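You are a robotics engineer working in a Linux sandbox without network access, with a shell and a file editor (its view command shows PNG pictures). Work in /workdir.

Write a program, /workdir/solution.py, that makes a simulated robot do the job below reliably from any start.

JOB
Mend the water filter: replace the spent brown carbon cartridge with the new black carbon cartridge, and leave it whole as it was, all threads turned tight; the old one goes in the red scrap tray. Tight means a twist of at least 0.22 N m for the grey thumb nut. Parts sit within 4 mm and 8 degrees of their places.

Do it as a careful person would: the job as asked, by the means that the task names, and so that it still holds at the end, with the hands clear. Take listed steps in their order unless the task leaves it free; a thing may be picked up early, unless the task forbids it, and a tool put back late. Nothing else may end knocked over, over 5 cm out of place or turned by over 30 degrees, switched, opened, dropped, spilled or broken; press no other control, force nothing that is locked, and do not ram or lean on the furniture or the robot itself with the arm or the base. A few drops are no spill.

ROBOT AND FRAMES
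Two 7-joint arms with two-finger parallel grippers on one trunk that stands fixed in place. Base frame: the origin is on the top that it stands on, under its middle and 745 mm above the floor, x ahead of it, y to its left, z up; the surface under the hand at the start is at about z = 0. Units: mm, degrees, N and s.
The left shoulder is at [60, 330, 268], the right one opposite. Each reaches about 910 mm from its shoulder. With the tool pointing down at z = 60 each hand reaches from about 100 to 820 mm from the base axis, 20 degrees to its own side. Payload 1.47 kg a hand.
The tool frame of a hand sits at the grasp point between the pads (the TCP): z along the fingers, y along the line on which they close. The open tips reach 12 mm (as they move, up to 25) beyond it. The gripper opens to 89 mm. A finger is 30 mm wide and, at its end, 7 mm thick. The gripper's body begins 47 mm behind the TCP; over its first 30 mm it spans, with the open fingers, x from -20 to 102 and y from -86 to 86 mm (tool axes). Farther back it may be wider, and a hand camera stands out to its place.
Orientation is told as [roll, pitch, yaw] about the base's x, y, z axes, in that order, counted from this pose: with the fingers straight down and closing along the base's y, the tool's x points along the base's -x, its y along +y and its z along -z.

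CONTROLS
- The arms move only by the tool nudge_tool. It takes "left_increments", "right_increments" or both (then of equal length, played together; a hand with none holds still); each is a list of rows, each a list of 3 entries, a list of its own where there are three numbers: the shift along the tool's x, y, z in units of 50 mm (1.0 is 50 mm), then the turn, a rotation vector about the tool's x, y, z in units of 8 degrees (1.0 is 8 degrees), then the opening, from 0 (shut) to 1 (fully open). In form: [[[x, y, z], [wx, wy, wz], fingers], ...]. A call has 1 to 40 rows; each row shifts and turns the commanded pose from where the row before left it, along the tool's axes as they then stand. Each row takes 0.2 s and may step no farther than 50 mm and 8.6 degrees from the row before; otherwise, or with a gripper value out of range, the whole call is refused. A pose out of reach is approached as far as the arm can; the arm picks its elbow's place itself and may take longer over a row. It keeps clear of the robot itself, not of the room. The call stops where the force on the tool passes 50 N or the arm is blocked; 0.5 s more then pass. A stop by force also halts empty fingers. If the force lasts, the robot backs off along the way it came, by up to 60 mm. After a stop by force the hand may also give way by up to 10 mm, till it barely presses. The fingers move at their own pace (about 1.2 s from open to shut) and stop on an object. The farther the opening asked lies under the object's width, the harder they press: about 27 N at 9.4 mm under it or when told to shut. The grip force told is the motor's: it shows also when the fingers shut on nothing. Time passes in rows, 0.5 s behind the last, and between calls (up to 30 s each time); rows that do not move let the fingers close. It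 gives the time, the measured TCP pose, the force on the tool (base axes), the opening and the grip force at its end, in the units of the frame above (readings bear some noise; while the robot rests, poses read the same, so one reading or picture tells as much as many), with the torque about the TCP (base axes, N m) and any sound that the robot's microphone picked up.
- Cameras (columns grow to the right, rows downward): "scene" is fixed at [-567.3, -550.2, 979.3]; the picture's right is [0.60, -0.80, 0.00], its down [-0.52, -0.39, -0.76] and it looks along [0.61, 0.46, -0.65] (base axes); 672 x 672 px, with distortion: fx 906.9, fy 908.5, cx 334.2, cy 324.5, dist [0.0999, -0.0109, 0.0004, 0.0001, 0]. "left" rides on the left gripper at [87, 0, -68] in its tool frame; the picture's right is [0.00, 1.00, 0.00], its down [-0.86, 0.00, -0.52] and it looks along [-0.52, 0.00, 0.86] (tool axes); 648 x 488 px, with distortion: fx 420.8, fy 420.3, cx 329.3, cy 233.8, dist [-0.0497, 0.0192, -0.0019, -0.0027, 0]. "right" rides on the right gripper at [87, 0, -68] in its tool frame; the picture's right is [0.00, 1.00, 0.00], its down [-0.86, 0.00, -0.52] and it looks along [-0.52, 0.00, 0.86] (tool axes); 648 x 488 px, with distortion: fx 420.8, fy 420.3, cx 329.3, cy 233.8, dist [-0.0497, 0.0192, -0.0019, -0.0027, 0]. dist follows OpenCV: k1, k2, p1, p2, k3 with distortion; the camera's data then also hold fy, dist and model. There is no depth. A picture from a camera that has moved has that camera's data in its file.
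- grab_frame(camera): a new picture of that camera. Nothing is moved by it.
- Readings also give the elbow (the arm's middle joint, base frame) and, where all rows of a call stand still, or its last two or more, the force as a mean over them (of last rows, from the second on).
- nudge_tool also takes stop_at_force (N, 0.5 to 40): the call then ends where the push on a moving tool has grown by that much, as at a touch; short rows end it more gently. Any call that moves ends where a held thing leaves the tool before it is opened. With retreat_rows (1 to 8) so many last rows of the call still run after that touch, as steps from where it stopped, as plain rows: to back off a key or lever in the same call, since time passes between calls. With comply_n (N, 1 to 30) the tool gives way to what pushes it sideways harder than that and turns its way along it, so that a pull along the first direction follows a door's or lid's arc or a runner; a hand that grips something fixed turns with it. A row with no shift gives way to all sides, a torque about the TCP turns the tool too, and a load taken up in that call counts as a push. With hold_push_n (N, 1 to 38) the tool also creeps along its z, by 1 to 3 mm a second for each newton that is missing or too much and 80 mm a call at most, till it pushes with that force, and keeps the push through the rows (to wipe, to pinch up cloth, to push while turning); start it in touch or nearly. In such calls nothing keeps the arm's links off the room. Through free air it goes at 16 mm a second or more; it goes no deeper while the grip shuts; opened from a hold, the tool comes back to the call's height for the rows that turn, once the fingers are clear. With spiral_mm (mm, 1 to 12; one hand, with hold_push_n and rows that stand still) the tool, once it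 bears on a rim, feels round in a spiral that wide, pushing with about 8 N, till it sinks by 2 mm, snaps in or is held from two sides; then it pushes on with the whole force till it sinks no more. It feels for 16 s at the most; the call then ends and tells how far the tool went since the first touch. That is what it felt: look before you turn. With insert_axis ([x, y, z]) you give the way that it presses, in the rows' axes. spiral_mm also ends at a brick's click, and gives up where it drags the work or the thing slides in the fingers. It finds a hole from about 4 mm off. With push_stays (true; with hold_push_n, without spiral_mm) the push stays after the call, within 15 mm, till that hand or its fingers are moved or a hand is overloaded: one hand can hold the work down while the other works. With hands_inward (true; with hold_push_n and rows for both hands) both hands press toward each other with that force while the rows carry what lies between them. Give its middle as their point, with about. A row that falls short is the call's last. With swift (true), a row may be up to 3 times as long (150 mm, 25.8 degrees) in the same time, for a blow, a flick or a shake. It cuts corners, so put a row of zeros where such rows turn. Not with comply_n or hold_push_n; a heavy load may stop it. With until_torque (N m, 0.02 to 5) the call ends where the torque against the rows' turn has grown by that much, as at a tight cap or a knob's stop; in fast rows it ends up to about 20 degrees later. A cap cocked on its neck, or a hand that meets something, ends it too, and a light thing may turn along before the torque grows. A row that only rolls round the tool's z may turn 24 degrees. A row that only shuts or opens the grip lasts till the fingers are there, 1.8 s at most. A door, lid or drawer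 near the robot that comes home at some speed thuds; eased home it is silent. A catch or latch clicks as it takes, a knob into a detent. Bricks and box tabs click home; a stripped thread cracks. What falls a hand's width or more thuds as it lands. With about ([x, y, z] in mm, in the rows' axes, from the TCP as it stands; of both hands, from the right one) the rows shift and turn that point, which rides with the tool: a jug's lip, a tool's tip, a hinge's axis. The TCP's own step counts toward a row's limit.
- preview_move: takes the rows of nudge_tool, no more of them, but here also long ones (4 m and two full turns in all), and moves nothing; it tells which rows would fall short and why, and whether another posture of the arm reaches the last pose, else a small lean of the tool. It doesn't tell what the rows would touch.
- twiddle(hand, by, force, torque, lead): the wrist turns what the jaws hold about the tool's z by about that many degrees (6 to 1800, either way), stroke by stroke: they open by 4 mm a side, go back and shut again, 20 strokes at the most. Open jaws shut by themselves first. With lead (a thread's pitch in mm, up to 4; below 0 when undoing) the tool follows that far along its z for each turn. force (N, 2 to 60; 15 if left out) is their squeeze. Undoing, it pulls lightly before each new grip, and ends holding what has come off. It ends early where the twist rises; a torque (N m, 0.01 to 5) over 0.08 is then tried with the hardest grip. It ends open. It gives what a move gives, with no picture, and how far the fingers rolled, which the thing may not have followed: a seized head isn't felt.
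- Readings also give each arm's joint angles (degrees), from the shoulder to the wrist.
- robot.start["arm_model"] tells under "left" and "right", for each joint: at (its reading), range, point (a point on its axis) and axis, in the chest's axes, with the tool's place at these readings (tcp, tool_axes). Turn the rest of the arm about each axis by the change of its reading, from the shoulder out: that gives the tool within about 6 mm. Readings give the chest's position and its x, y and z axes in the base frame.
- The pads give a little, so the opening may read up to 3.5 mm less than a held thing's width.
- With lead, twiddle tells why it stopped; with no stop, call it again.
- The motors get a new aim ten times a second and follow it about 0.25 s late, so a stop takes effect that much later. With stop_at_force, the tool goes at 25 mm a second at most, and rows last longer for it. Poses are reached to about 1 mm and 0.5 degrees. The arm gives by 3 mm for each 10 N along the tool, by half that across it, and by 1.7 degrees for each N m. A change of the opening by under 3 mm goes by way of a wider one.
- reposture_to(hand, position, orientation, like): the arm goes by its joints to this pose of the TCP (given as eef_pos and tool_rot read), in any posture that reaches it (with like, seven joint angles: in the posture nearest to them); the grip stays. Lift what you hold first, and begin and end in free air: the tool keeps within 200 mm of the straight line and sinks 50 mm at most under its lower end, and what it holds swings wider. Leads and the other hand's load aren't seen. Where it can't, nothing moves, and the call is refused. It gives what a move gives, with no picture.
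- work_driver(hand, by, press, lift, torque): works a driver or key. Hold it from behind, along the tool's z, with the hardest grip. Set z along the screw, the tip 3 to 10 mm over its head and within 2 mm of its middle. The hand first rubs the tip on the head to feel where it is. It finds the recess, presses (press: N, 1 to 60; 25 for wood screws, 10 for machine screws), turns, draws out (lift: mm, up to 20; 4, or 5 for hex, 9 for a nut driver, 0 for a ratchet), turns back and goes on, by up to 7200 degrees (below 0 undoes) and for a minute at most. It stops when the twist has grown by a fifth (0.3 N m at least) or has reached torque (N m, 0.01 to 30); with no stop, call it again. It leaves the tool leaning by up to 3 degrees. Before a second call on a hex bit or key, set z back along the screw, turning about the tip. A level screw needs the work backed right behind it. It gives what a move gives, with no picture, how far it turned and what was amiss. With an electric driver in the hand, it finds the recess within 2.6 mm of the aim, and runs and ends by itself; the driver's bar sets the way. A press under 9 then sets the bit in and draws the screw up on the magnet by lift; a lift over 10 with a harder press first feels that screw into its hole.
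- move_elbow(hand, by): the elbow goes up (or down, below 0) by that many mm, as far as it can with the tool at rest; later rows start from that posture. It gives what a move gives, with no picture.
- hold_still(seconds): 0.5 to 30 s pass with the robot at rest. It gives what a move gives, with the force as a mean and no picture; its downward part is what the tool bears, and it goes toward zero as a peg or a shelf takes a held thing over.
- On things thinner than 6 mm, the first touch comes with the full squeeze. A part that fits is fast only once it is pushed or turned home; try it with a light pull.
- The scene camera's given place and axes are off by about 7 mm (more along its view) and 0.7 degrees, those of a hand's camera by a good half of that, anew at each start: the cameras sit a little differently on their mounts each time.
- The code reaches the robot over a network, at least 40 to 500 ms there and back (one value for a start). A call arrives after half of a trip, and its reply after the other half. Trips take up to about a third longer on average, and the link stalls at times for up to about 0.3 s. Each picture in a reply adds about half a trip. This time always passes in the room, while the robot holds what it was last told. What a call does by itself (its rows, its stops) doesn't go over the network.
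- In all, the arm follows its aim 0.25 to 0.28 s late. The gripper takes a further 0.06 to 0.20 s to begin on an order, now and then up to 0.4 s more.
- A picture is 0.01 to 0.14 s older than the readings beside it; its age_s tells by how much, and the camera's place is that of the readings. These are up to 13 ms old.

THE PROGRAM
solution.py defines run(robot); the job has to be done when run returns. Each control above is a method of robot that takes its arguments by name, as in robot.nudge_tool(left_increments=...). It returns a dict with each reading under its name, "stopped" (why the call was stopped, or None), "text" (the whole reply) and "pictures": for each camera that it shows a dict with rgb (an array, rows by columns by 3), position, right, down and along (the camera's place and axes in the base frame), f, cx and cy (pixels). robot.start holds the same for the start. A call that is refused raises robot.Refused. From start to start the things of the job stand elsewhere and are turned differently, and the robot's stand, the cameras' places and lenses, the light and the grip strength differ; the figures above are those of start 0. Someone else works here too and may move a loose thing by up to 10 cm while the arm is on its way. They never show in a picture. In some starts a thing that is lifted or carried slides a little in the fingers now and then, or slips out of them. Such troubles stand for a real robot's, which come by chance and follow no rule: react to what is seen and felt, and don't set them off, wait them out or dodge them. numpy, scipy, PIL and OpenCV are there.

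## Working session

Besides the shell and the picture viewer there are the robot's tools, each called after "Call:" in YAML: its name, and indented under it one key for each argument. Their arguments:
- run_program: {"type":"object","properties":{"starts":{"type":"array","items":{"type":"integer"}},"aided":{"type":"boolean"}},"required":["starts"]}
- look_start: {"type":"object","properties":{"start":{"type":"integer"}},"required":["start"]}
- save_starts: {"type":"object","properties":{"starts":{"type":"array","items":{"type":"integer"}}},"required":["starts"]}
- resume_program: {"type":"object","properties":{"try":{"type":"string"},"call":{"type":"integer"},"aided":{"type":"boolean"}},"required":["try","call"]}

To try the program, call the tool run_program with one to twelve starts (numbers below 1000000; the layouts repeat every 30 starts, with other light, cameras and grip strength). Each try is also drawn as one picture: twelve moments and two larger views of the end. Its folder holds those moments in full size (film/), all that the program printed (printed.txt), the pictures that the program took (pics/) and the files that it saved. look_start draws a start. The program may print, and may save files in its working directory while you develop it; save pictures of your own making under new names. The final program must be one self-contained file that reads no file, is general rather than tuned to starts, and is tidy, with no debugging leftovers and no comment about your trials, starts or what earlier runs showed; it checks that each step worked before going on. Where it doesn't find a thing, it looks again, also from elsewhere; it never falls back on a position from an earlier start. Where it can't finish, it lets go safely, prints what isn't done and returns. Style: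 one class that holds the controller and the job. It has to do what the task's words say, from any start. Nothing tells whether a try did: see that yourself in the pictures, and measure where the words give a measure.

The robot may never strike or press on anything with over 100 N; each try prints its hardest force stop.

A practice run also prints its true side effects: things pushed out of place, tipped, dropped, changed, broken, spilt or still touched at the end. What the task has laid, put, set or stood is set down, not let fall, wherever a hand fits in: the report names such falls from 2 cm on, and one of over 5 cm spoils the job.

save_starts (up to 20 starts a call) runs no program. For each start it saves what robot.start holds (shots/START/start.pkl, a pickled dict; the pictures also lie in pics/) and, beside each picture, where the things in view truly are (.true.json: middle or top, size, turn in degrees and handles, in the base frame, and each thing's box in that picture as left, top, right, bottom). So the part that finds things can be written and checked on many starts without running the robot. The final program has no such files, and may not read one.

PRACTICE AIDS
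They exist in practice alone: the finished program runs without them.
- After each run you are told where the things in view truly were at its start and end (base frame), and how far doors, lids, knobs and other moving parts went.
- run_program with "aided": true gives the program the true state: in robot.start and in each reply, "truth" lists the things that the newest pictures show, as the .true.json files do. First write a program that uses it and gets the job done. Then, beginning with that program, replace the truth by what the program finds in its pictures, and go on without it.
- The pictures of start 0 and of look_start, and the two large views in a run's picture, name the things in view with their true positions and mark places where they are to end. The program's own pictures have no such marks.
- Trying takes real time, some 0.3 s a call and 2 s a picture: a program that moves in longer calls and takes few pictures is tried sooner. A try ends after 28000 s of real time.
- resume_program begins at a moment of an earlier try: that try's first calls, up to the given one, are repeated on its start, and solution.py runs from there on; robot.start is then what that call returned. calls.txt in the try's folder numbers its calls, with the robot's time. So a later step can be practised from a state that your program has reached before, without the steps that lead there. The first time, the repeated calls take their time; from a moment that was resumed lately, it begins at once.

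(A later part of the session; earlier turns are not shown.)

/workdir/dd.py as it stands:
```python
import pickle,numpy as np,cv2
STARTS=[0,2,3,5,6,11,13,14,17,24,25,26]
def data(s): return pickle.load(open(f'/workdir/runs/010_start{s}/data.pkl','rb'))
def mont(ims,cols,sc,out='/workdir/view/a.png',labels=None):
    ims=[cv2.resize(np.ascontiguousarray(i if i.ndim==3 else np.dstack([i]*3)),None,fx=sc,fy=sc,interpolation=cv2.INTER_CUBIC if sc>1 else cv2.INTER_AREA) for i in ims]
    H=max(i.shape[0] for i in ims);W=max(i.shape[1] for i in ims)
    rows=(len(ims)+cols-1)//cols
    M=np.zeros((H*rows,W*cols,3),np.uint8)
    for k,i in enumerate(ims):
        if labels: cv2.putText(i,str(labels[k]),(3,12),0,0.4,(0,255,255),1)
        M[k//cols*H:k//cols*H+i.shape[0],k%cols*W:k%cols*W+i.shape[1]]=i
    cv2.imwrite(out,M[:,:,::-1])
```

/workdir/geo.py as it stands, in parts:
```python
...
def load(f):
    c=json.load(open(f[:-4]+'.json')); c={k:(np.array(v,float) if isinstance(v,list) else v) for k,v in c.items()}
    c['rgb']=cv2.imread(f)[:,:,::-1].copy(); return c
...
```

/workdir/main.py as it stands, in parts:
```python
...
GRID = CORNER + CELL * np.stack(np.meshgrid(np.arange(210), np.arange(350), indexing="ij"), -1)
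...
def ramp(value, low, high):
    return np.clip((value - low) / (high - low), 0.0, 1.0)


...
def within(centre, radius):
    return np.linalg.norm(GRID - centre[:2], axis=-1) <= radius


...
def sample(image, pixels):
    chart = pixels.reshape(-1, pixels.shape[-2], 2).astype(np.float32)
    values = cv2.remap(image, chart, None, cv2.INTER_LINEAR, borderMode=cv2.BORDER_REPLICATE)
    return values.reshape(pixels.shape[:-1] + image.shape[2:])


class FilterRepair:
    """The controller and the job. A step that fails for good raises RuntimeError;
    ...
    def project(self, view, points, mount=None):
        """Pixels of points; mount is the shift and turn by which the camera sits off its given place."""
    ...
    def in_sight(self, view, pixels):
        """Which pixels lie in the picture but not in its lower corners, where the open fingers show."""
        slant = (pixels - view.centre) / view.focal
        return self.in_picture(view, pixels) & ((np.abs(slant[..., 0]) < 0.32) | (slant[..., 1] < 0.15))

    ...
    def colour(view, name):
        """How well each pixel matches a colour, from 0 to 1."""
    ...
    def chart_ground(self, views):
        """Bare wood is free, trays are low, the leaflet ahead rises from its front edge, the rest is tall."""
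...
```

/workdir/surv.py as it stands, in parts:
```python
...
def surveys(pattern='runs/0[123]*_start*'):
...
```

```bash
cd /workdir && sed -n 1240,1600p main.py
```

```text
        spec = PARTS[name]
        sections = [(spec.colour, rings) for rings in (spec.rings, spec.neck) if rings]
        facing = axes[:, 2] @ (view.place - origin)
        for height, distance in ((spec.height, facing - spec.height), (spec.mouth, spec.mouth - facing)):
            if distance > 25:
                sections += [("any", [(radius, height)]) for radius, _ in spec.marks]
        return sections

    def likeness(self, view, name, origin, axes, gap=1.5, shifts=np.zeros((1, 2))):
        """How sharp and how well coloured a part's outlines are, from 0 to 2, for each shift in the picture."""
        sharp, inside, outside = [], [], []
        for colour, rings in self.shown(view, name, origin, axes):
            points, normals = self.outline(view, rings, origin, axes, self.mount, 40)
            pixels = self.project(view, origin + points @ axes.T) + shifts[:, None]
            inner, outer = pixels - gap * normals, pixels + gap * normals
            seen = self.in_sight(view, pixels)
            step = np.linalg.norm(sample(view.soft, inner) - sample(view.soft, outer), axis=-1)
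            sharp.append((np.tanh(step / 0.08) * seen).mean(axis=1))
            if colour != "any":
                inside.append((sample(self.colour(view, colour), inner) * seen).mean(axis=1))
                outside.append((sample(self.colour(view, colour), outer) * seen).mean(axis=1))
        return np.mean(sharp, axis=0) + np.mean(inside, axis=0) - np.min(outside, axis=0)

    def unhidden(self, view, points):
        """Which points the camera sees past the fingers and past the things that stand on the table."""
        relief = self.relief()
        chart = cv2.dilate(relief * (relief > self.ground), disc(4))
        rays = (view.place - points) / (view.place - points)[..., 2:]
        passed = (points + climb * rays for climb in np.arange(0.0, ROD_TOP, 8.0))
        clear = np.all([lookup(chart, point) < point[..., 2] for point in passed], axis=0)
        return clear & self.in_sight(view, self.project(view, points))

    def glimpses(self, view, name, area, floor, count):
        """For each of the strongest patches of a part's colour in an area, the likeliest poses (middle, axes)
        in which it would rest there on a floor."""
        spec = PARTS[name]
        level = np.dstack([GRID, np.full(GRID.shape[:2], floor + (spec.middle + spec.radius) / 2)])
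        cover = self.cover(view, spec.colour, level) * self.unhidden(view, level)
        patches = area * np.subtract(*(cv2.GaussianBlur(cover, (0, 0), k * spec.radius / CELL) for k in (0.45, 1.2)))
        attitudes = [tipped(tilt, direction) for tilt in range(0, 91 if spec.reversible else 181, 15)
                     for direction in np.linspace(0, 360, 1 + int(24 * np.sin(np.radians(tilt))), endpoint=False)]
        shifts = square(0.4 * spec.radius, 0.08 * spec.radius)[:, :2]
        for _ in range(count):
            if patches.max() < 0.08:
                return
            spot = level[np.unravel_index(np.argmax(patches), patches.shape)]
            patches[within(spot, 1.3 * spec.radius)] = 0
            ray, trials = (spot - view.place) / (spot - view.place)[2], []
            for axes in attitudes:
                middle = view.place + ray * (floor + resting(spec, axes) + 1 - view.place[2])
                pixel = (middle - view.place) @ view.axes[:, 2] / view.focal[0]
                merits = self.likeness(view, name, middle - spec.middle * axes[:, 2], axes,
                                       max(0.07 * spec.radius / pixel, 1.5), shifts / pixel)
                shift = view.axes[:, :2] @ shifts[np.argmax(merits)]
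                trials.append((merits.max(), (middle + shift - ray * shift[2], axes)))
            yield [pose for _, pose in best_first(trials)[:5]]

    def best_fit(self, views, name, floor, poses):
        """(likeness, origin, axes) of a part that rests on a floor, fitted to views from rough poses.
        Only the table's height is known well."""
        def model(x):
            frame = axes @ turned(np.r_[x[3:], 0])
            height = floor + resting(spec, frame) + 1 + play * np.tanh(x[2] / play)
            return np.r_[middle[:2] + x[:2], height] - spec.middle * frame[:, 2], frame, self.mount

        spec, play, fits = PARTS[name], 24.0 if floor else 4.0, [(-np.inf, None, None)]
        for middle, axes in poses:
            sights = [(view, self.shown(view, name, *model(np.zeros(5))[:2])) for view in views]
            x, _ = self.fit(sights, model, np.array([4, 4, 0.75 * play, 10, 10]), (6.0, 4.0, 2.0, 1.2, 0.8))
            fits.append((np.mean([self.likeness(view, name, *model(x)[:2]) for view in views]), *model(x)[:2]))
        return max(fits, key=lambda fit: fit[0])

    def hole_radius(self, views, centre, axes):
        """How wide the hole in the middle of a face looks."""
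        radii = np.arange(0.125, 7.0, 0.25)
        points = centre + radii[:, None, None] * toward(np.arange(0.0, 360.0, 15.0)) @ axes.T
        view = max(views, key=lambda view: abs(axes[:, 2] @ (view.place - centre)))
        shades = sample(view.soft, self.project(view, points))
        unlike = np.linalg.norm(shades - shades[-2], axis=-1).mean(axis=1) / np.linalg.norm(shades[-2], axis=-1).mean()
        return 0.25 * ramp(unlike, 0.0, 0.3).sum()

    def inspect(self, name, place, top):
        """The pose (origin, axes) of a part that rests near a place, from two close views; None if they don't
        show it. top: where its top is thought to point, if it lies on its side."""
        spec, floor, area = PARTS[name], place[2], within(place, 60)
        views = [self.photo() for aside in (0, 55) if self.look_over(place, floor + spec.height + 130.0, aside)]
        rough = [pose for view in views for poses in self.glimpses(view, name, area, floor, 2) for pose in poses]
        likeness, origin, axes = self.best_fit(views, name, floor, rough)
        if likeness < 1.12:
            return None
        upward = axes[2, 2]
        if spec.reversible or name in HOLE_FROM_BELOW and abs(upward) > 0.5:
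            face = origin + (upward > 0) * spec.height * axes[:, 2]
            upturned = not spec.reversible and self.hole_radius(views, face, axes) > HOLE_FROM_BELOW[name]
            reverse = upturned == (upward > 0)
        else:
            reverse = top is not None and top @ axes[:, 2] < -0.7 and not spec.neck
        if reverse:
            origin, axes = origin + spec.height * axes[:, 2], axes * (1, -1, -1)
        if abs(upward) > 0.99 and not floor:
            spot = (origin + spec.middle * axes[:, 2]) * (1, 1, 0)
            tray = max(self.around(view, colour, name, spot) for view in views for colour in ("red", "green"))
            axes = LEVEL if axes[2, 2] > 0 else LEVEL_HAND
            origin = spot + (TRAY_FLOOR * (tray > 0.7) + spec.height * (axes[2, 2] < 0)) * UP
        return origin, axes

    def hunt(self, view, name, guess):
        """(merit, place) of the spots where a view may show a part: on the table, or caught on the filter."""
        spec, last = PARTS[name], PARTS[self.stack[-1]]
        solid = cv2.morphologyEx(np.uint8(self.relief() > 14), cv2.MORPH_OPEN, disc(32))
        perches = [BASE_TOP, last.seat + last.height] + [ROD_TOP - spec.mouth] * (spec.mouth > 0)
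        for area, floor, count in [(solid == 0, 0.0, 8)] + [(within(self.axis, 66), floor, 2) for floor in perches]:
            for poses in self.glimpses(view, name, area, floor, count):
                likeness, origin, axes = self.best_fit([view], name, floor, poses)
                place = np.r_[(origin + spec.middle * axes[:, 2])[:2], floor]
                yield likeness - 0.0006 * np.linalg.norm(place - guess), place

    def sight_fallen(self, name, guess, top=None):
        """Find a part that may lie anywhere in any attitude; returns its pose (origin, axes)."""
        def finder(view):
            finds = [(merit - 0.3 * sum(np.linalg.norm(place - other) < 25 for other in inspected), place)
                     for merit, place in self.hunt(view, name, guess)]
            for merit, place in best_first(finds)[:3]:
                found = self.inspect(name, place, top) if merit > 0.9 else None
                if found:
                    return found
                inspected.append(place)
            return None

        spec, guess, inspected = PARTS[name], guess * (1, 1, 0), []
        self.lying.pop(name, None)
        self.fallen.pop(name, None)
        origin, axes = self.search(finder, guess, max(250.0, ROD_TOP + spec.height), spec.label)
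        points = origin + surface(spec) @ axes.T
        self.lying[name] = np.r_[points.mean(axis=0)[:2], points[:, 2].max() - spec.height]
        if axes[2, 2] < 1:
            self.fallen[name] = origin, axes
        return origin, axes

    def tight_charts(self, without):
        """The relief with the trays' rims and floors, widened by small margins."""
        relief = self.relief(without)
        relief[cv2.erode(np.uint8(relief == TRAY_RIM), disc(8)) > 0] = 0
        return {margin: cv2.dilate(relief, disc(margin)) for margin in TIGHT_MARGINS}

    def releases(self, held, shape):
        """(cost, lean) of the ways to let a held part go on the table, by how upright it ends; best first."""
        spec = PARTS[held.name]
        ups = -np.c_[np.sin(np.radians(LEANS)), 0 * LEANS, np.cos(np.radians(LEANS))]
        clear = (shape @ ups.T).min(axis=0) > (self.load_shape(held) @ ups.T).min(axis=0) + 1.5
        upward = np.clip(ups @ held.axes[:, 2], -1, 1)
        tilts = np.degrees(np.arccos(np.abs(upward) if spec.reversible else upward))
        tipping = np.degrees(np.arctan2(2 * spec.radius, spec.height))
        costs = np.select([tilts < tipping / 2, np.abs(tilts - 90) < min((90 - tipping) / 2 + 1, 16), tilts > 172],
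                          [0.3 * tilts, ON_ITS_SIDE + 0.5 * np.abs(tilts - 90), UPSIDE_DOWN], np.inf)
        costs += 0.1 * np.abs(LEANS)
        return sorted((cost, lean) for cost, lean in zip(costs[clear], LEANS[clear]) if cost < np.inf)

    @staticmethod
    def strikes(spec, points):
        """Whether any of some points, given in a part's frame, comes too near it."""
        radius, height = np.hypot(points[:, 0], points[:, 1]), points[:, 2]
        inside = radius < np.interp(height - 2, spec.hull[:, 1], spec.hull[:, 0]) + 3
        return np.any(inside & (height > -2) & (height < spec.height + 2))

    def odd_grasps(self, name, origin, frame, grip):
        """(merit, pose) of the ways to take a part in any attitude by one of its grips; best first."""
        spec, axis, charts, (width, low, high) = PARTS[name], frame[:, 2], self.tight_charts(name), grip
        shape, shut, tip = self.hand_shape(width + 12), self.hand_shape(width), np.interp(width, *FINGERTIPS)
        floor = (origin + surface(spec) @ frame.T)[:, 2].min().clip(0, None)
        waist = origin + np.arange(low, high + 0.5)[:, None] * axis
        outward, ways = bearing(origin[:2] - SHOULDER), []
        headings = outward + wrapped(bearing(axis) + np.arange(0.0, 360.0, 15.0) - outward)
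        for heading, lean in product(headings, LEANS[1::2]):
            axes = hand_axes([0, 0, 0, heading, lean])
            askew = np.linalg.norm(np.cross(axis, axes[:, 1])) if width == spec.height else abs(axis @ axes[:, 1])
            for side, depth in product(range(-15, 16, 5), (2, 4, 6, 9, 13, 18)) if askew < 0.14 else ():
                pose = np.r_[waist.mean(axis=0) - axes @ (side, 0, tip - depth), heading, lean]
                on_pad = (waist - pose[:3]) @ axes
                touch = min(np.sum((np.abs(on_pad[:, 0]) < 13) & (on_pad[:, 2] < tip - 3)), 14)
                if touch < 5 or pose[2] + (shut @ axes[2]).min() < floor + 1.5:
                    continue
                ease = self.ease(pose, shape, charts)
                if ease is not None and not self.strikes(spec, (pose[:3] + shape @ axes.T - origin) @ frame):
                    merit = ease + touch + min(depth, 9) / 2 - abs(side) / 5 - abs(lean) / 10 - 40 * askew
                    held = self.holding(name, origin, frame, width, pose[:3], axes)
                    ways += [(merit - cost, pose) for cost, _ in self.releases(held, shut)[:1]]
        return best_first(ways)

    def reach_for_fallen(self, name, origin, frame):
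        """Bring the hand over the best grasp of a part in any attitude; returns it with its width, or None."""
        options = [(self.odd_grasps(name, origin, frame, grip), grip[0]) for grip in PARTS[name].grips]
        for ways, width in sorted(options, key=lambda option: -top_merit(option[0])):
            self.opening = width + 12
            grasp = self.hover(ways)
            if grasp is not None:
                return grasp, width
        return None

    def lift_fallen(self, name, origin, frame, grasp, width):
        """Grip a part in any attitude and lift it, from under what may overhang it; tells whether that was done."""
        if not self.settle(grasp):
            return False
        if self.squeeze(width):
            self.take_hold(name, origin, frame, width)
            self.move(self.pose + 14 * RISE, stop_at_force=8.0)
            shape, chart = self.hand_shape(width), cv2.dilate(self.relief(), disc(4))
            exits = (self.pose + np.r_[shift, 0, 0] for shift in sorted(square(64, 8), key=np.linalg.norm))
            if np.linalg.norm((origin - self.axis)[:2]) > 50:
                self.move(next((pose for pose in exits if self.headroom(pose, shape, chart) < 12), self.pose),
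                          stop_at_force=5.0)
            if self.move(self.pose + 30 * RISE, stop_at_force=8.0):
                return True
            self.feel_down(45.0)
        self.let_go()
        return False

    def outlook(self, pose):
        """The merit of the best way to take the held part up again, once it is let go at a pose."""
        name, axes = self.held.name, hand_axes(pose)
        origin, frame = pose[:3] + axes @ self.held.foot, axes @ self.held.axes
        return top_merit(self.odd_grasps(name, origin, frame, PARTS[name].grips[0]))

    def lay_down(self):
        """Set the held part on a free place, as upright as the hold allows; returns that place and its top's way."""
        held, charts, places = self.held, self.tight_charts(None), self.parking_places(self.held.name)
        load = self.load_shape(held)
        shape = np.vstack([self.hand_shape(held.width + 18), load])
        for cost, lean in self.releases(held, self.hand_shape(held.width)) + [(0, self.pose[4])]:
            poses = []
            for place in places:
                for heading in headings_at(place)[::2]:
                    points = load @ hand_axes([0, 0, 0, heading, lean]).T
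                    poses.append(np.r_[place[:2] - points.mean(axis=0)[:2], -points[:, 2].min(), heading, lean])
            ways = self.ranked(poses, shape, charts)
            if ON_ITS_SIDE <= cost < UPSIDE_DOWN:
                ways = best_first((merit + self.outlook(pose), pose) for merit, pose in ways[:40])
            pose = self.hover(ways, 40.0)
            if pose is not None:
                self.feel_down(55.0)
                place, top = self.foot(), hand_axes(pose) @ held.axes[:, 2]
                self.let_go()
                return place, top
        raise RuntimeError(f"there is no free place for the {PARTS[held.name].label}")

    def pulls(self, name, origin, frame):
        """The free straight ways along which a part can be drawn, by how well it can then be gripped; best first."""
        spec, blocked = PARTS[name], self.tight_charts(name)[TIGHT_MARGINS[0]] > 0
        space = cv2.distanceTransform(np.uint8(~blocked), cv2.DIST_L2, 5) * CELL
        centre, ways = origin + spec.height / 2 * frame[:, 2], []
        for length, direction in product((40.0, 75.0, 120.0), np.arange(0.0, 360.0, 20.0)):
            pull = length * toward(direction)
            room = lookup(space, np.linspace(centre, centre + pull, 20))
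            if room.min() > min(room[0], spec.radius) - 3:
                hold = max(top_merit(self.odd_grasps(name, origin + pull, frame, grip)) for grip in spec.grips[:2])
                reach = min(np.linalg.norm((centre + pull)[:2] - SHOULDER), 260)
                ways.append((0.5 * hold + min(room[-1], spec.radius + 60) + 0.3 * reach - 0.1 * length, pull))
        return [np.r_[pull, 0, 0] for _, pull in best_first(ways)]

    def drag_out(self, name, origin, frame):
        """Press the shut fingertips on a part that cannot be gripped, and draw it to a roomier place, returned."""
        spec, charts, shape = PARTS[name], self.tight_charts(name), self.hand_shape(0.0)
        points = origin + surface(spec) @ frame.T
        top = points[points[:, 2] > points[:, 2].max() - 1].mean(axis=0)
        flat = (min(spec.hull[-1, 0], spec.radius) - 2) * (abs(frame[2, 2]) == 1)
        poses = [np.r_[top + shift - hand_axes([0, 0, 0, heading, lean]) @ (15 * np.sign(lean), 0, 25), heading, lean]
                 for shift in square(24, 8) if np.linalg.norm(shift) <= flat
                 for heading in headings_at(top)[::2] for lean in (-40, -20, 0, 20, 35)]
        ways = best_first((ease - abs(pose[4]) / 5 - 0.2 * np.linalg.norm(pose[:2] - top[:2]), pose)
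                          for ease, pose in self.ranked(poses, shape, charts))[:60]
        self.opening = 0.0
        for pull in self.pulls(name, origin, frame)[:16]:
            pose = self.hover([way for way in ways if all(self.ease(way[1] + share * pull, shape, charts) is not None
                                                          for share in np.linspace(1, 0, 8, endpoint=False))])
            if pose is not None:
                if self.feel_down(self.pose[2] - pose[2] + 6) and self.pose[2] < pose[2] + 6:
                    self.move(self.pose + pull, pace=5.0, hold_push_n=5.0, insert_axis=self.downward())
                    self.pose = self.measured_pose()
                self.rise(40.0)
                return top + pull[:3]
        raise RuntimeError(f"the hand cannot get at the {spec.label}")

    def rescue(self, name):
        """Take one step toward having a part stand upright where the hand can get at it."""
        origin, frame = self.fallen.get(name) or self.sight_fallen(name, self.lying[name])
        grasp = self.reach_for_fallen(name, origin, frame) if self.misses < 2 else None
        missed = grasp is not None and not self.lift_fallen(name, origin, frame, *grasp)
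        self.misses = self.misses + 1 if missed else 0
        if self.held:
            self.sight_fallen(name, *self.lay_down())
        else:
            self.sight_fallen(name, self.lying[name] if missed else self.drag_out(name, origin, frame), frame[:, 2])

    def recover(self, name):
        """Find a part that has left the fingers: it may have slid back onto the filter."""
        spec, fell = PARTS[name], self.lying.pop(name)
        self.fingers(spec.width + 18)
        if np.linalg.norm(fell - self.axis) < 50 and self.look_over(self.axis, max(250.0, ROD_TOP + spec.height)):
            height = LOOSE_ON_ROD.get(name, spec.seat)
            if self.locate(self.photo(), self.sections(name), self.axis + height * UP, 6) is not None:
                self.stack.append(name)
                self.seats[name] = height
                return
        self.sight_fallen(name, fell)

    # ---------------------------------------------------------------- the job

    def transfer(self, name, deliver):
        """Take a part and deliver it, as often as it takes."""
        spec = PARTS[name]
        for _ in range(10):
            try:
                self.untangle()
                if deliver == self.install and name not in self.fallen:
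                    self.sight_filter()
                if self.pick(name, spec.lean if name in self.stack or deliver == self.install else 0.0):
                    if deliver():
                        return
                elif name in self.stack:
                    raise RuntimeError(f"the {spec.label} cannot be taken off the filter")
                else:
                    self.rescue(name)
            except InterruptedError as slip:
                print(slip)
                self.recover(name)
                if deliver == self.install and name in self.stack and name not in LOOSE_ON_ROD:
                    return
        raise RuntimeError(f"the {spec.label} does not get to its place")

    def steps(self):
        steps = [(f"take off the {PARTS[name].label}", name, self.park) for name in COVERS]
        steps.append(("put the brown cartridge in the red tray", "old", self.scrap))
        return steps + [(f"fit the {PARTS[name].label}", name, self.install) for name in ["new"] + COVERS[::-1]]

    def give_up(self):
        """Set down whatever is held and take the hand away."""
        for measure in (lambda: self.held and self.foot()[2] > ROD_TOP and self.park(),
                        lambda: self.held and self.feel_down(self.foot()[2] + 10), self.let_go):
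            try:
                measure()
            except (RuntimeError, InterruptedError, self.robot.Refused) as trouble:
                print(f"While letting go: {trouble}.")

    def work(self):
        steps = self.steps()
        try:
            self.make_room()
            self.survey()
            while steps:
                self.transfer(*steps[0][1:])
                steps.pop(0)
            self.sight_filter()
            print("The filter is mended.")
        except (RuntimeError, self.robot.Refused) as trouble:
            print(f"Stopped: {trouble}. Not done: {'; '.join(step[0] for step in steps) or 'the last look'}.")
            self.give_up()


def run(robot):
    FilterRepair(robot).work()
```

```bash
cd /workdir && cat surv.py && cat t10.py && cat ev.py && cat build.sh && cat dev.py | head -150 && ls runs | tail -30
```

```text
from ev import *
import os
def surveys(pattern='runs/0[123]*_start*'):
    seen=set()
    for run in sorted(glob.glob(pattern),reverse=True):
        k=int(run.split('start')[1])
        if k in seen or not os.path.exists(run+'/state0.pkl') or not os.path.exists(run+'/events.pkl'): continue
        try: es=list(events(run)); st=pickle.load(open(run+'/state0.pkl','rb'))
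        except Exception: continue
        tr={}
        for e in es[::-1]: tr.update({n:t for n,t in e['truth'].items() if 'centre' in t})
        if 'water filter leaflet' not in tr or st.get('axis') is None: continue
        calls=[int(l.split()[0]) for l in open(run+'/log.txt') if l.strip().endswith(' photo')]
        if calls[0]>12 or len(glob.glob(run+'/pics/*_right.png'))<len(calls): continue
        seen.add(k)
        j=FilterRepair(SimpleNamespace(start=es[0]['reading'])); j.__dict__.update(st)
        vs=[]
        for c in calls[:3]:
            p=geo.load(picfile(run,c)); v=j.developed(p); v.rgb=p['rgb']; vs.append(v)
        t=tr['water filter leaflet']; n=toward(t['yaw']+90); rel=np.dstack([GRID,0*GRID[...,0]])-np.array(t['centre'])
        yield run,j,vs,tr,rel@n,rel@np.cross(UP,n),t
if __name__=='__main__':
    R=[]
    for run,j,vs,tr,a,b,t in surveys():
        free=(a<-t['size'][1]/2-15 if t['size'][1]<t['size'][0] else a<-t['size'][0]/2-15)&(GRID[...,0]>90)&(np.abs(GRID[...,1])<250)&~within(j.axis,110)&~within(j.lying['new'],50)
        for n in ('red scrap tray','green tray'):
            if n in tr: free&=~within(np.array(tr[n]['centre']),100)
        d=min(t['size'][:2]); w=max(t['size'][:2])
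        leaf=(a>-d/2+10)&(a<0)&(np.abs(b)<w/2-15)
        table=np.dstack([GRID,0*GRID[...,0]]); W=[];L=[]
        for v in vs:
            px=j.project(v,table); ok=j.in_sight(v,px); h,s,val=(sample(c,px) for c in v.hsv)
            W.append(np.where(ok&(h>12)&(h<50)&(val>.2),s,0)); L.append(np.where(ok&(val>.3),s,np.nan))
        W=np.max(W,0)[free]; W=W[W>0]; L=np.nanmax(np.nan_to_num(L),0)[leaf]; L=L[L>0]
        R.append((run[5:],(j.ground[free]>20).mean(),*np.percentile(W,[3,50]),*np.percentile(L,[50,80])))
    print(t['size'],len(R))
    for key in (lambda r:-r[1],lambda r:r[2],lambda r:-r[5]):
        for r in sorted(R,key=key)[:7]: print(r[0],'blocked %.2f wood p3 %.2f p50 %.2f leaf p50 %.2f p80 %.2f'%r[1:])
        print()
from ev import *
run='runs/031_start18'; e=next(events(run)); j=FilterRepair(SimpleNamespace(start=e['reading'])); j.__dict__.update(pickle.load(open(run+'/state1.pkl','rb')))
print(j.lying, j.fallen, j.axis, j.spout, j.stack)
print(len(j.grasps('nut', j.axis+156*UP, 0, j.charts('nut'))))
r=j.relief(); im=cv2.applyColorMap(np.uint8(np.clip(r,0,280)/280*255),cv2.COLORMAP_JET)[::-1,::-1]
fs=sorted(glob.glob(run+'/pics/*_right.png'),key=lambda f:int(f.split('/')[-1].split('_')[0]))
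a=np.hstack([cv2.resize(cv2.imread(f),(467,352)) for f in fs[1:4]])
cv2.imwrite('t.png',np.vstack([cv2.resize(im,(1401,420*2),interpolation=cv2.INTER_NEAREST)[::2],a]))
import pickle,glob,json,copy,sys,importlib
from main import *
from dd import mont
import geo
TRUE = dict(blue='blue mineral cartridge', old='spent brown carbon cartridge', new='new black carbon cartridge', spacer='orange spacer disc', pleated='white pleated cartridge', housing='clear filter housing', nut='grey thumb nut', cap='yellow end cap')
def events(run,kinds=None):
    for e in pickle.load(open(f'{run}/events.pkl','rb')):
        if kinds and e['kind'] not in kinds: continue
        e['run']=run; yield e
def picfile(run,n):
    calls=[int(l.split()[0]) for l in open(run+'/log.txt') if l.strip().endswith(' photo')]
    fs=sorted(glob.glob(run+'/pics/*_right.png'),key=lambda f:int(f.split('/')[-1].split('_')[0]))
    return fs[len(fs)-len(calls)+calls.index(n)]
def setup(e):
    j=FilterRepair(SimpleNamespace(start=e['reading'])); j.__dict__.update(copy.deepcopy(e['state']))
    try: j.ground=pickle.load(open(e['run']+'/state0.pkl','rb'))['ground']
    except Exception:
        g=sorted(glob.glob(e['run']+'/state*.pkl'))
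        if g: j.ground=pickle.load(open(g[0],'rb'))['ground']
    p=geo.load(picfile(e['run'],e['pic'])); v=j.developed(p); v.rgb=p['rgb']
    return j,v
def true(e,n):
    t=e['truth'].get(TRUE[n]); return None if t is None else np.array(t['centre'])-PARTS[n].height/2*UP
def draw(j,v,items,box=None,gain=True,sc=2):
    im=v.rgb
    if gain: im=np.uint8(255*(im/255)**.7)
    im=cv2.resize(im,None,fx=sc,fy=sc,interpolation=cv2.INTER_CUBIC); allp=[]
    for rings,o,R,col in items:
        P,N=j.outline(v,rings,o,R,j.mount); uv=j.project(v,o+P@R.T); allp.append(uv)
        for a in uv: cv2.circle(im,tuple((a*sc+(sc-1)/2).round().astype(int)),1,col,-1)
    if box:
        c=np.vstack(allp).mean(0); c=np.clip(c,np.array(box)/2,v.size-np.array(box)/2); x0,y0=((c-np.array(box)/2)*sc).astype(int); im=im[y0:y0+box[1]*sc,x0:x0+box[0]*sc]
    return im
#!/bin/bash
# usage: build.sh "help=1" [extra.py]
cd /workdir; cat main.py dev.py $2 > solution.py; echo "DEV.update($1)" >> solution.py; python3 -m py_compile solution.py


# ================= development wrapper =================
import pickle, time, os, traceback
DEV = {}
class Proxy:
    def __init__(s, robot, log):
        s.r = robot; s.log = log; s.start = robot.start; s.Refused = robot.Refused; s.n = DEV.get('call', 0); s.truth = {}; s.seen = {}; s.t0 = time.time(); s.pic = None
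    def __getattr__(s, name):
        f = getattr(s.r, name)
        def call(**kw):
            s.n += 1
            short = {k: (len(v) if k.endswith('increments') else v) for k, v in kw.items() if k not in ('camera', 'like', 'orientation', 'insert_axis')}
            try: l = f(**kw)
            except s.Refused as e:
                s.log('%d %s %s REFUSED %s' % (s.n, name, short, e)); raise
            if name == 'grab_frame':
                s.pic = s.n; s.truth = {t['name']: t for t in l.get('truth') or []}
                s.log('%d photo' % s.n)
                for k, t in [i for i in s.truth.items() if 'centre' in i[1]]:
                    if k in s.seen and k.endswith(('tray', 'base', 'leaflet')) and np.linalg.norm(np.subtract(t['centre'], s.seen[k])) > 4: s.log('  MOVED', k, s.seen[k], t['centre'])
                    s.seen[k] = t['centre']
                return l
            if name == 'preview_move':
                if 'every row' not in l['text']: s.log('%d preview %s' % (s.n, l['text'][:260].replace('\n', ' ')))
                return l
            skip = ('left_', 'right_', 'chest', 'clock', 'right joints', 'left joints', 'head', 'stops so far')
            ex = ' | '.join(t[:220] for t in l['text'].split('\n') if t and not t.startswith(skip))
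            s.log('%d t=%.0f/%.0f %s %s p%s r%s F%s T%s w%s q%s e%.0f %s' % (s.n, l['clock'], time.time() - s.t0, name[:5], ' '.join('%s=%s' % (k[:7], v) for k, v in short.items()), l['right_eef_pos'], [round(v) for v in l['right_tool_rot']], l['right_ft_force'], l['right_ft_torque'][2], l['right_gripper_width'], [round(v) for v in l['right_joint angles']], l['right_elbow'][2], ex))
            return l
        return call
TRUE = dict(blue='blue mineral cartridge', old='spent brown carbon cartridge', new='new black carbon cartridge', spacer='orange spacer disc', pleated='white pleated cartridge', housing='clear filter housing', nut='grey thumb nut', cap='yellow end cap')
STATE = ('seats', 'pose', 'opening', 'mount', 'ground', 'axis', 'spout', 'tray', 'stack', 'lying', 'held', 'fallen')
class Dev(FilterRepair):
    def __init__(s, robot):
        s.file = open('log.txt', 'w'); s.events = []; s.done = 0
        super().__init__(Proxy(robot, s.log))
    def log(s, *a):
        print(*a, file=s.file); s.file.flush()
    def true(s, name):
        t = s.robot.truth.get(TRUE[name])
        return None if t is None else np.array(t['centre']) - PARTS[name].height / 2 * UP
    def true_axis(s):
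        t = s.robot.truth.get('water filter base')
        return None if t is None else np.r_[(np.array(t['centre']) - 11.5 * toward(t['yaw'] + 90))[:2], 0]
    def record(s, kind, **kw):
        s.events.append(dict(kind=kind, pic=s.robot.pic, truth=s.robot.truth, reading={k: v for k, v in s.reading.items() if k.startswith('right')}, state=pickle.loads(pickle.dumps({k: getattr(s, k) for k in STATE if k != 'ground'})), **kw))
        pickle.dump(s.events, open('events.pkl', 'wb'))
    def find_part(s, view, name, guess, radius):
        s.record('part', name=name, guess=guess, radius=radius)
        p = super().find_part(view, name, guess, radius); t = s.true(name)
        s.log('  PART', name, None if p is None else p.round(1), 'true', t, 'guess', guess.round(1), 'tilt', (s.robot.truth.get(TRUE[name]) or {}).get('tilt'), 'q', max([(round(float(a), 2), round(float(b), 2)) for _, a, b in getattr(s, 'debug', []) if np.ndim(_) == 1] if isinstance(getattr(s, 'debug', 0), list) else [], default=None))
        if DEV.get('help') and t is not None and radius < 100 and np.linalg.norm(t - guess) < radius and (p is None or np.linalg.norm(p - t) > 2.5):
            s.log('  HELPED'); p = t
        return p
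    def find_filter(s, view, radius=130):
        s.record('filter')
        p = super().find_filter(view, radius); t = s.true('blue')
        s.log('  FILTER', s.stack[-1], None if p is None else p.round(1), 'blue', t, 'base', (s.robot.truth.get('water filter base') or {}).get('centre'), (s.robot.truth.get('water filter base') or {}).get('yaw'))
        if DEV.get('help') and t is not None and (p is None or np.linalg.norm((p - t)[:2]) > 4):
            s.log('  HELPED'); p = t * (1, 1, 0)
        return p
    def measure_hold(s, view):
        s.record('hold'); n = s.held.name; a = s.foot()
        super().measure_hold(view); t = s.true(n)
        s.log('  HOLD', n, 'prior', a.round(1), 'fit', s.foot().round(1), 'true', t, 'tilt', (s.robot.truth.get(TRUE[n]) or {}).get('tilt'), 'lean', s.carrying_lean().round(1), np.round(s.debug[1:], 2))
    def recover(s, name):
        s.log('  SLIP', name, s.pose.round())
        pickle.dump(dict({k: getattr(s, k) for k in STATE}, done=s.done, call=s.robot.n, slipped=name), open('slip%d.pkl' % s.robot.n, 'wb'))
        super().recover(name)
    def best_fit(s, views, name, floor, poses):
        r = super().best_fit(views, name, floor, poses)
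        if r[0] > 0.95 or len(views) > 1: s.log('   best', len(views), '%.2f' % r[0], 'fl%d' % floor if floor else '', None if r[1] is None else ((r[1] + r[2][:, 2] * PARTS[name].height / 2).round(), r[2][:, 2].round(2)))
        return r
    def glimpses(s, view, name, area, floor, count):
        if count > 2: s.record('glimpse', name=name)
        return super().glimpses(view, name, area, floor, count)
    def photo(s):
        v = super().photo()
        if getattr(s, 'inspecting', None): s.record('close', name=s.inspecting)
        return v
    def hole_radius(s, *a):
        r = super().hole_radius(*a); s.log('   hole %.2f' % r); return r
    def inspect(s, name, place, top):
        s.inspecting = name
        try: r = super().inspect(name, place, top)
        finally: s.inspecting = None
        t = s.robot.truth.get(TRUE[name]) or {}
        s.log('  INSPECT', name, place.round(), r and ((r[0] + r[1][:, 2] * PARTS[name].height / 2).round(1), round(float(np.degrees(np.arccos(np.clip(r[1][2, 2], -1, 1))))), round(float(bearing(r[1][:, 2])))), 'true', t.get('centre'), t.get('tilt'), t.get('yaw'))
        return r
    def rescue(s, name):
        s.log('  RESCUE', name, 'call', s.robot.n)
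        pickle.dump(dict({k: getattr(s, k) for k in STATE}, done=s.done, call=s.robot.n), open('rescue%d.pkl' % s.robot.n, 'wb'))
        super().rescue(name)
    def hover(s, ways, height=None):
        p = super().hover(ways, height)
        if height is None or p is None or abs(p[4]) > 41: s.log('  HOVER', len(ways), p if p is None else p.round(), [round(w[0]) for w in ways if w[1] is p], [round(w[0]) for w in ways[:1]])
        return p
    def lift_fallen(s, *a):
        r = super().lift_fallen(*a); s.log('  LIFT', r, s.held and (s.held.width, [(round(c), l) for c, l in s.releases(s.held, s.hand_shape(s.held.width))[:3]])); return r
    def drag_out(s, *a):
        s.log('  DRAG'); return super().drag_out(*a)
    def find_tray(s, view):
        s.record('tray'); p = super().find_tray(view); s.log('  TRAY', None if p is None else p.round(1), (s.robot.truth.get('red scrap tray') or {}).get('centre')); return p
    def set_down(s, place, colour):
        ok = super().set_down(place, colour)
        if not ok: s.log('  NOSET', place.round(), colour)
        return ok
    def preview(s, poses):
        ok = super().preview(poses)
        if not ok[0]: s.log('     to', poses[-1].round())
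        return ok
    def filter_in_place(s, view):
        s.record('inplace'); ok = super().filter_in_place(view); s.log('  INPLACE', ok)
        return ok or bool(DEV.get('help'))
    def fit(s, sights, model, spread, *a):
        x, sup = super().fit(sights, model, spread, *a)
        if len(x) > 5 or spread[0] == 1: s.log('   fit', x.round(2), sup.round(2).tolist())
        return x, sup
    def survey(s):
        if 'state' in DEV:
            if 'slipped' in s.__dict__: s.recover(s.slipped)
            return
        super().survey(); s.log('  SURVEY axis', s.axis.round(1), 'spout', s.spout, 'tray', s.tray.round(), 'new', s.lying['new'].round(1))
    def make_room(s):
        if 'state' in DEV:
            st = pickle.load(open(DEV['state'], 'rb')); s.done = st.pop('done'); st.pop('call'); s.__dict__.update(st)
            if DEV.get('oldground'): g = s.ground; m = (g > 40) & (g < 270); g[m] = 20 + 2.4 * (g[m] - 40) / 3
            return
        super().make_room()
    def steps(s):
        st = super().steps()
        return st[pickle.load(open(DEV['state'], 'rb'))['done']:] if 'state' in DEV else st
    def transfer(s, name, deliver):
        s.log('=== STEP', s.done, name, deliver.__name__, 'call', s.robot.n)
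        pickle.dump(dict({k: getattr(s, k) for k in STATE}, done=s.done, call=s.robot.n), open('state%d.pkl' % s.done, 'wb'))
        super().transfer(name, deliver); s.done += 1
        if s.done == DEV.get('until'): raise RuntimeError('dev stop')
def run(robot):
    d = Dev(robot)
    try: d.work()
    except Exception:
        d.log(traceback.format_exc()); print(traceback.format_exc()[-600:])
025_start50
026_start50
027_start72
028_start0
028_start1
028_start10
028_start11
028_start2
028_start3
028_start4
028_start5
028_start6
028_start7
028_start8
028_start9
029_start5
030_start12
030_start13
030_start14
030_start15
030_start16
030_start4
030_start7
030_start8
031_start17
031_start18
031_start19
031_start20
031_start21
031_start25
```

```bash
cd /workdir && cp main.py main_v6.py && cat > surv2.py <<'EOF'
from surv import *
import main
data=[]
for run,j,vs,tr,a,b,t in surveys():
    d=min(t['size'][:2]); w=max(t['size'][:2])
    free=(a<-d/2-15)&(GRID[...,0]>90)&(np.abs(GRID[...,1])<250)&~within(j.axis,110)&~within(j.lying['new'],50)
    for n in ('red scrap tray','green tray'):
        if n in tr: free&=~within(np.array(tr[n]['centre']),100)
    leaf=(a>-d/2+10)&(a<d/2-10)&(np.abs(b)<w/2-15)
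    for v in vs: del v.rgb
    data.append((run,j.__dict__,vs,free,leaf,a,d))
    j.__dict__.pop('robot')
pickle.dump(data,open('/tmp/surv.pkl','wb'))
print(len(data))
EOF
python3 surv2.py
cat > surv3.py <<'EOF'
from ev import *
data=pickle.load(open('/tmp/surv.pkl','rb'))
def test(maskf,show=5):
    R=[]
    for run,st,vs,free,leaf,a,d in data:
        j=FilterRepair.__new__(FilterRepair); j.__dict__.update(st)
        for v in vs:
            hue,sat,value=v.hsv
            warm = ramp(hue, 12, 18) * ramp(hue, 44, 38)
            plain = (warm > 0.5) & (sat > 0.26) & (sat < 0.6) & (value > 0.15)
            wood, light = (np.median(sat[plain]), np.median(value[plain])) if plain.any() else (0.38, 0.65)
            if maskf: v.colours['wood']=maskf(hue,sat,value,warm,wood,light).astype(np.float32)
            else: v.colours.pop('wood',None)
        j.chart_ground(vs)
        near=leaf&(GRID[...,0]<565)
        R.append((run[5:],(j.ground[free]>20).mean(),(j.ground[near]<15).mean() if near.any() else 0, (j.ground[near]<np.minimum(1.5*(a[near]+d/2-10),200)).mean() if near.any() else 0))
    for k in (1,2,3):
        print('  ',['','blocked free','leaf open','leaf low'][k],' '.join('%s:%.2f'%(r[0],r[k]) for r in sorted(R,key=lambda r:-r[k])[:show]), 'mean %.3f'%np.mean([r[k] for r in R]))
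if __name__=='__main__':
    print('now'); test(None)
    for lo in (0.5,0.54,0.58):
        for v0,v1 in ((0.75,0.85),(0.78,0.88)):
            print(lo,v0,v1)
            test(lambda hue,sat,value,warm,wood,light: warm*ramp(sat/wood-(0.68-(0.68-lo)*ramp(value,v0,v1)),-0.08,0.08)*ramp(value,0.1,0.18))
EOF
python3 surv3.py
```

```text
49
now
   blocked free 031_start18:0.58 031_start25:0.00 031_start21:0.00 031_start20:0.00 031_start19:0.00 mean 0.012
   leaf open 030_start7:0.03 021_start45:0.02 028_start11:0.02 028_start5:0.01 028_start2:0.01 mean 0.002
   leaf low 030_start7:0.06 021_start45:0.03 028_start2:0.02 028_start11:0.02 028_start5:0.02 mean 0.003
0.5 0.75 0.85
   blocked free 031_start18:0.42 031_start25:0.00 031_start21:0.00 031_start20:0.00 031_start19:0.00 mean 0.009
   leaf open 021_start45:0.03 030_start7:0.03 028_start11:0.02 028_start5:0.01 028_start2:0.01 mean 0.003
   leaf low 021_start45:0.06 030_start7:0.06 028_start2:0.02 028_start11:0.02 028_start5:0.02 mean 0.004
0.5 0.78 0.88
   blocked free 031_start18:0.42 031_start25:0.00 031_start21:0.00 031_start20:0.00 031_start19:0.00 mean 0.009
   leaf open 021_start45:0.03 030_start7:0.03 028_start11:0.02 028_start5:0.01 028_start2:0.01 mean 0.003
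   leaf low 021_start45:0.06 030_start7:0.06 028_start2:0.02 028_start11:0.02 028_start5:0.02 mean 0.004
0.54 0.75 0.85
   blocked free 031_start18:0.43 031_start25:0.00 031_start21:0.00 031_start20:0.00 031_start19:0.00 mean 0.009
   leaf open 030_start7:0.03 021_start45:0.02 028_start11:0.02 028_start5:0.01 028_start2:0.01 mean 0.002
   leaf low 030_start7:0.06 021_start45:0.03 028_start2:0.02 028_start11:0.02 028_start5:0.02 mean 0.003
0.54 0.78 0.88
   blocked free 031_start18:0.43 031_start25:0.00 031_start21:0.00 031_start20:0.00 031_start19:0.00 mean 0.009
   leaf open 030_start7:0.03 021_start45:0.02 028_start11:0.02 028_start5:0.01 028_start2:0.01 mean 0.002
   leaf low 030_start7:0.06 021_start45:0.03 028_start2:0.02 028_start11:0.02 028_start5:0.02 mean 0.003
0.58 0.75 0.85
   blocked free 031_start18:0.43 031_start25:0.00 031_start21:0.00 031_start20:0.00 031_start19:0.00 mean 0.009
   leaf open 030_start7:0.03 021_start45:0.02 028_start11:0.02 028_start5:0.01 028_start2:0.01 mean 0.002
   leaf low 030_start7:0.06 021_start45:0.03 028_start2:0.02 028_start11:0.02 028_start5:0.02 mean 0.003
0.58 0.78 0.88
   blocked free 031_start18:0.43 031_start25:0.00 031_start21:0.00 031_start20:0.00 031_start19:0.00 mean 0.009
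   leaf open 030_start7:0.03 021_start45:0.02 028_start11:0.02 028_start5:0.01 028_start2:0.01 mean 0.002
   leaf low 030_start7:0.06 021_start45:0.03 028_start2:0.02 028_start11:0.02 028_start5:0.02 mean 0.003
```

```bash
cd /workdir && cat > surv4.py <<'EOF'
from surv3 import *
run,st,vs,free,leaf,a,d=[x for x in data if x[0].endswith('031_start18')][0]
j=FilterRepair.__new__(FilterRepair); j.__dict__.update(st)
rows=[];r2=[];r3=[]
for v in vs:
    hue,sat,value=v.hsv
    rows.append(np.uint8(np.clip(v.soft**2,0,1)*255)[...,::-1])
    r2.append(cv2.cvtColor(np.uint8(255*j.colour(v,'wood')),cv2.COLOR_GRAY2BGR))
    r3.append(cv2.applyColorMap(np.uint8(np.clip(hue,0,64)*4-1),cv2.COLORMAP_JET))
    table=np.dstack([GRID,0*GRID[...,0]]); px=j.project(v,table); ok=j.in_sight(v,px)&free
    h,s,val=(sample(c,px)[ok] for c in v.hsv)
    print(ok.sum(),np.percentile(h,[5,25,50,75,95]).round(1),np.percentile(s,[5,25,50,75,95]).round(2),np.percentile(val,[5,25,50,75,95]).round(2))
cv2.imwrite('t.png',cv2.resize(np.vstack([np.hstack(rows),np.hstack(r2),np.hstack(r3)]),None,fx=.7,fy=.7))
EOF
python3 surv4.py
```

```text
871 [39.1 47.8 52.7 57.9 59.9] [0.14 0.17 0.19 0.22 0.27] [1. 1. 1. 1. 1.]
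1918 [32.8 37.7 42.1 47.4 59.3] [0.14 0.21 0.25 0.3  0.35] [0.99 1.   1.   1.   1.  ]
2127 [32.5 39.9 46.9 55.7 60.1] [0.07 0.18 0.23 0.28 0.34] [0.99 1.   1.   1.   1.  ]
```

View /workdir/t.png

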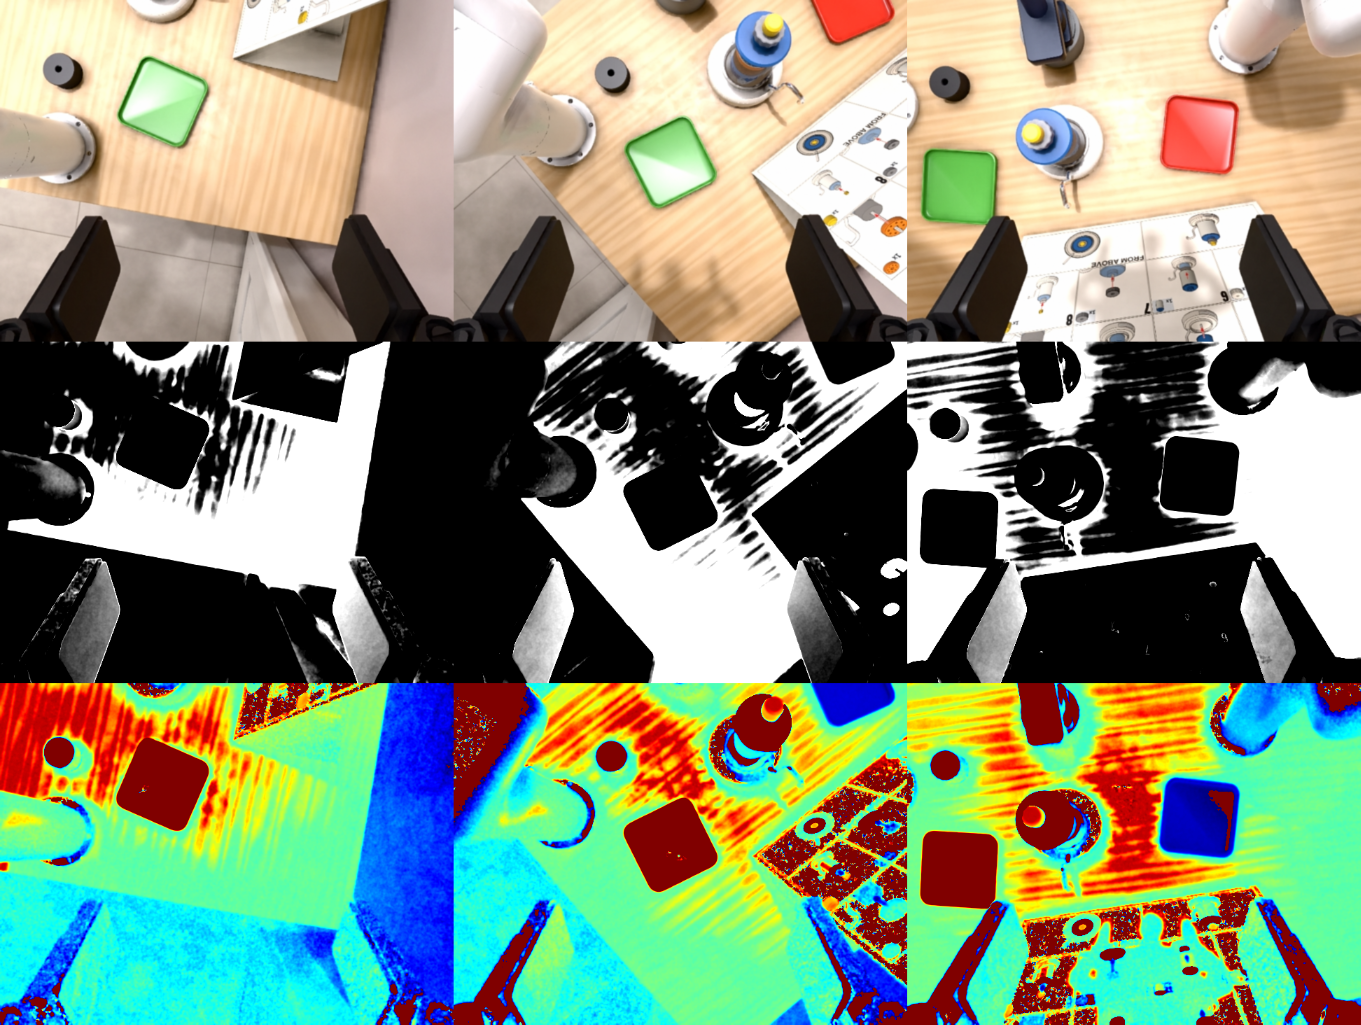

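```bash
cd /workdir && cat > surv5.py <<'EOF'
from surv3 import *
table=np.dstack([GRID,0*GRID[...,0]])
for run,st,vs,free,leaf,a,d in data:
    j=FilterRepair.__new__(FilterRepair); j.__dict__.update(st)
    W=[];L=[];n=0
    for v in vs:
        px=j.project(v,table); ok=j.in_sight(v,px); c=np.dstack([sample(c,px) for c in v.hsv])
        W.append(c[ok&free]); L.append(c[ok&leaf&(a<0)])
    W=np.vstack(W); L=np.vstack(L); w=W[W[:,2]>.985]; l=L[L[:,2]>.985]
    if len(w)>100 or len(l)>100:
        print(run[5:],'wood clip %.2f'%(len(w)/len(W)), np.percentile(w[:,1],[5,25,50]).round(2) if len(w)>20 else '', np.percentile(w[:,0],[50,90]).round() if len(w)>20 else '', '| leaf clip %.2f'%(len(l)/max(len(L),1)), np.percentile(l[:,1],[50,80,95]).round(2) if len(l)>20 else '')
EOF
python3 surv5.py
```

```text
031_start18 wood clip 0.97 [0.12 0.18 0.23] [46. 59.] | leaf clip 0.61 [0.   0.01 0.04]
028_start0 wood clip 0.45 [0.22 0.28 0.3 ] [31. 34.] | leaf clip 0.38 [0.07 0.08 0.1 ]
021_start45 wood clip 0.18 [0.33 0.36 0.38] [31. 33.] | leaf clip 0.13 [0.16 0.17 0.19]
019_start60 wood clip 0.13 [0.2  0.24 0.29] [33. 35.] | leaf clip 0.27 [0.07 0.08 0.08]
019_start54 wood clip 0.02 [0.17 0.2  0.22] [25. 26.] | leaf clip 0.01 [0.03 0.03 0.03]
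019_start46 wood clip 0.06 [0.26 0.3  0.31] [29. 30.] | leaf clip 0.00 
```

```bash
cd /workdir && cat > surv6.py <<'EOF'
from surv3 import *
for lo in (0.68,0.56):
  for s0 in (0.08,0.11):
    print(lo,s0)
    test(lambda hue,sat,value,warm,wood,light: np.maximum(warm*ramp(sat/wood-(0.68-(0.68-lo)*ramp(value,.78,.88)),-0.08,0.08)*ramp(value,0.1,0.18), ramp(value,0.96,0.99)*ramp(np.abs(hue-50),16,12)*ramp(sat,s0,s0+.05)))
EOF
python3 surv6.py
```

```text
0.68 0.08
   blocked free 031_start25:0.00 031_start21:0.00 031_start20:0.00 031_start19:0.00 031_start18:0.00 mean 0.000
   leaf open 021_start45:0.23 030_start7:0.03 028_start11:0.02 028_start5:0.01 028_start2:0.01 mean 0.007
   leaf low 021_start45:0.27 030_start7:0.06 028_start2:0.02 028_start11:0.02 028_start5:0.02 mean 0.008
0.68 0.11
   blocked free 031_start25:0.00 031_start21:0.00 031_start20:0.00 031_start19:0.00 031_start18:0.00 mean 0.000
   leaf open 021_start45:0.05 030_start7:0.03 028_start11:0.02 028_start5:0.01 028_start2:0.01 mean 0.003
   leaf low 021_start45:0.09 030_start7:0.06 028_start2:0.02 028_start11:0.02 028_start5:0.02 mean 0.005
0.56 0.08
   blocked free 031_start25:0.00 031_start21:0.00 031_start20:0.00 031_start19:0.00 031_start18:0.00 mean 0.000
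   leaf open 021_start45:0.23 030_start7:0.03 028_start11:0.02 028_start5:0.01 028_start2:0.01 mean 0.007
   leaf low 021_start45:0.27 030_start7:0.06 028_start2:0.02 028_start11:0.02 028_start5:0.02 mean 0.008
0.56 0.11
   blocked free 031_start25:0.00 031_start21:0.00 031_start20:0.00 031_start19:0.00 031_start18:0.00 mean 0.000
   leaf open 021_start45:0.05 030_start7:0.03 028_start11:0.02 028_start5:0.01 028_start2:0.01 mean 0.003
   leaf low 021_start45:0.09 030_start7:0.06 028_start2:0.02 028_start11:0.02 028_start5:0.02 mean 0.005
```

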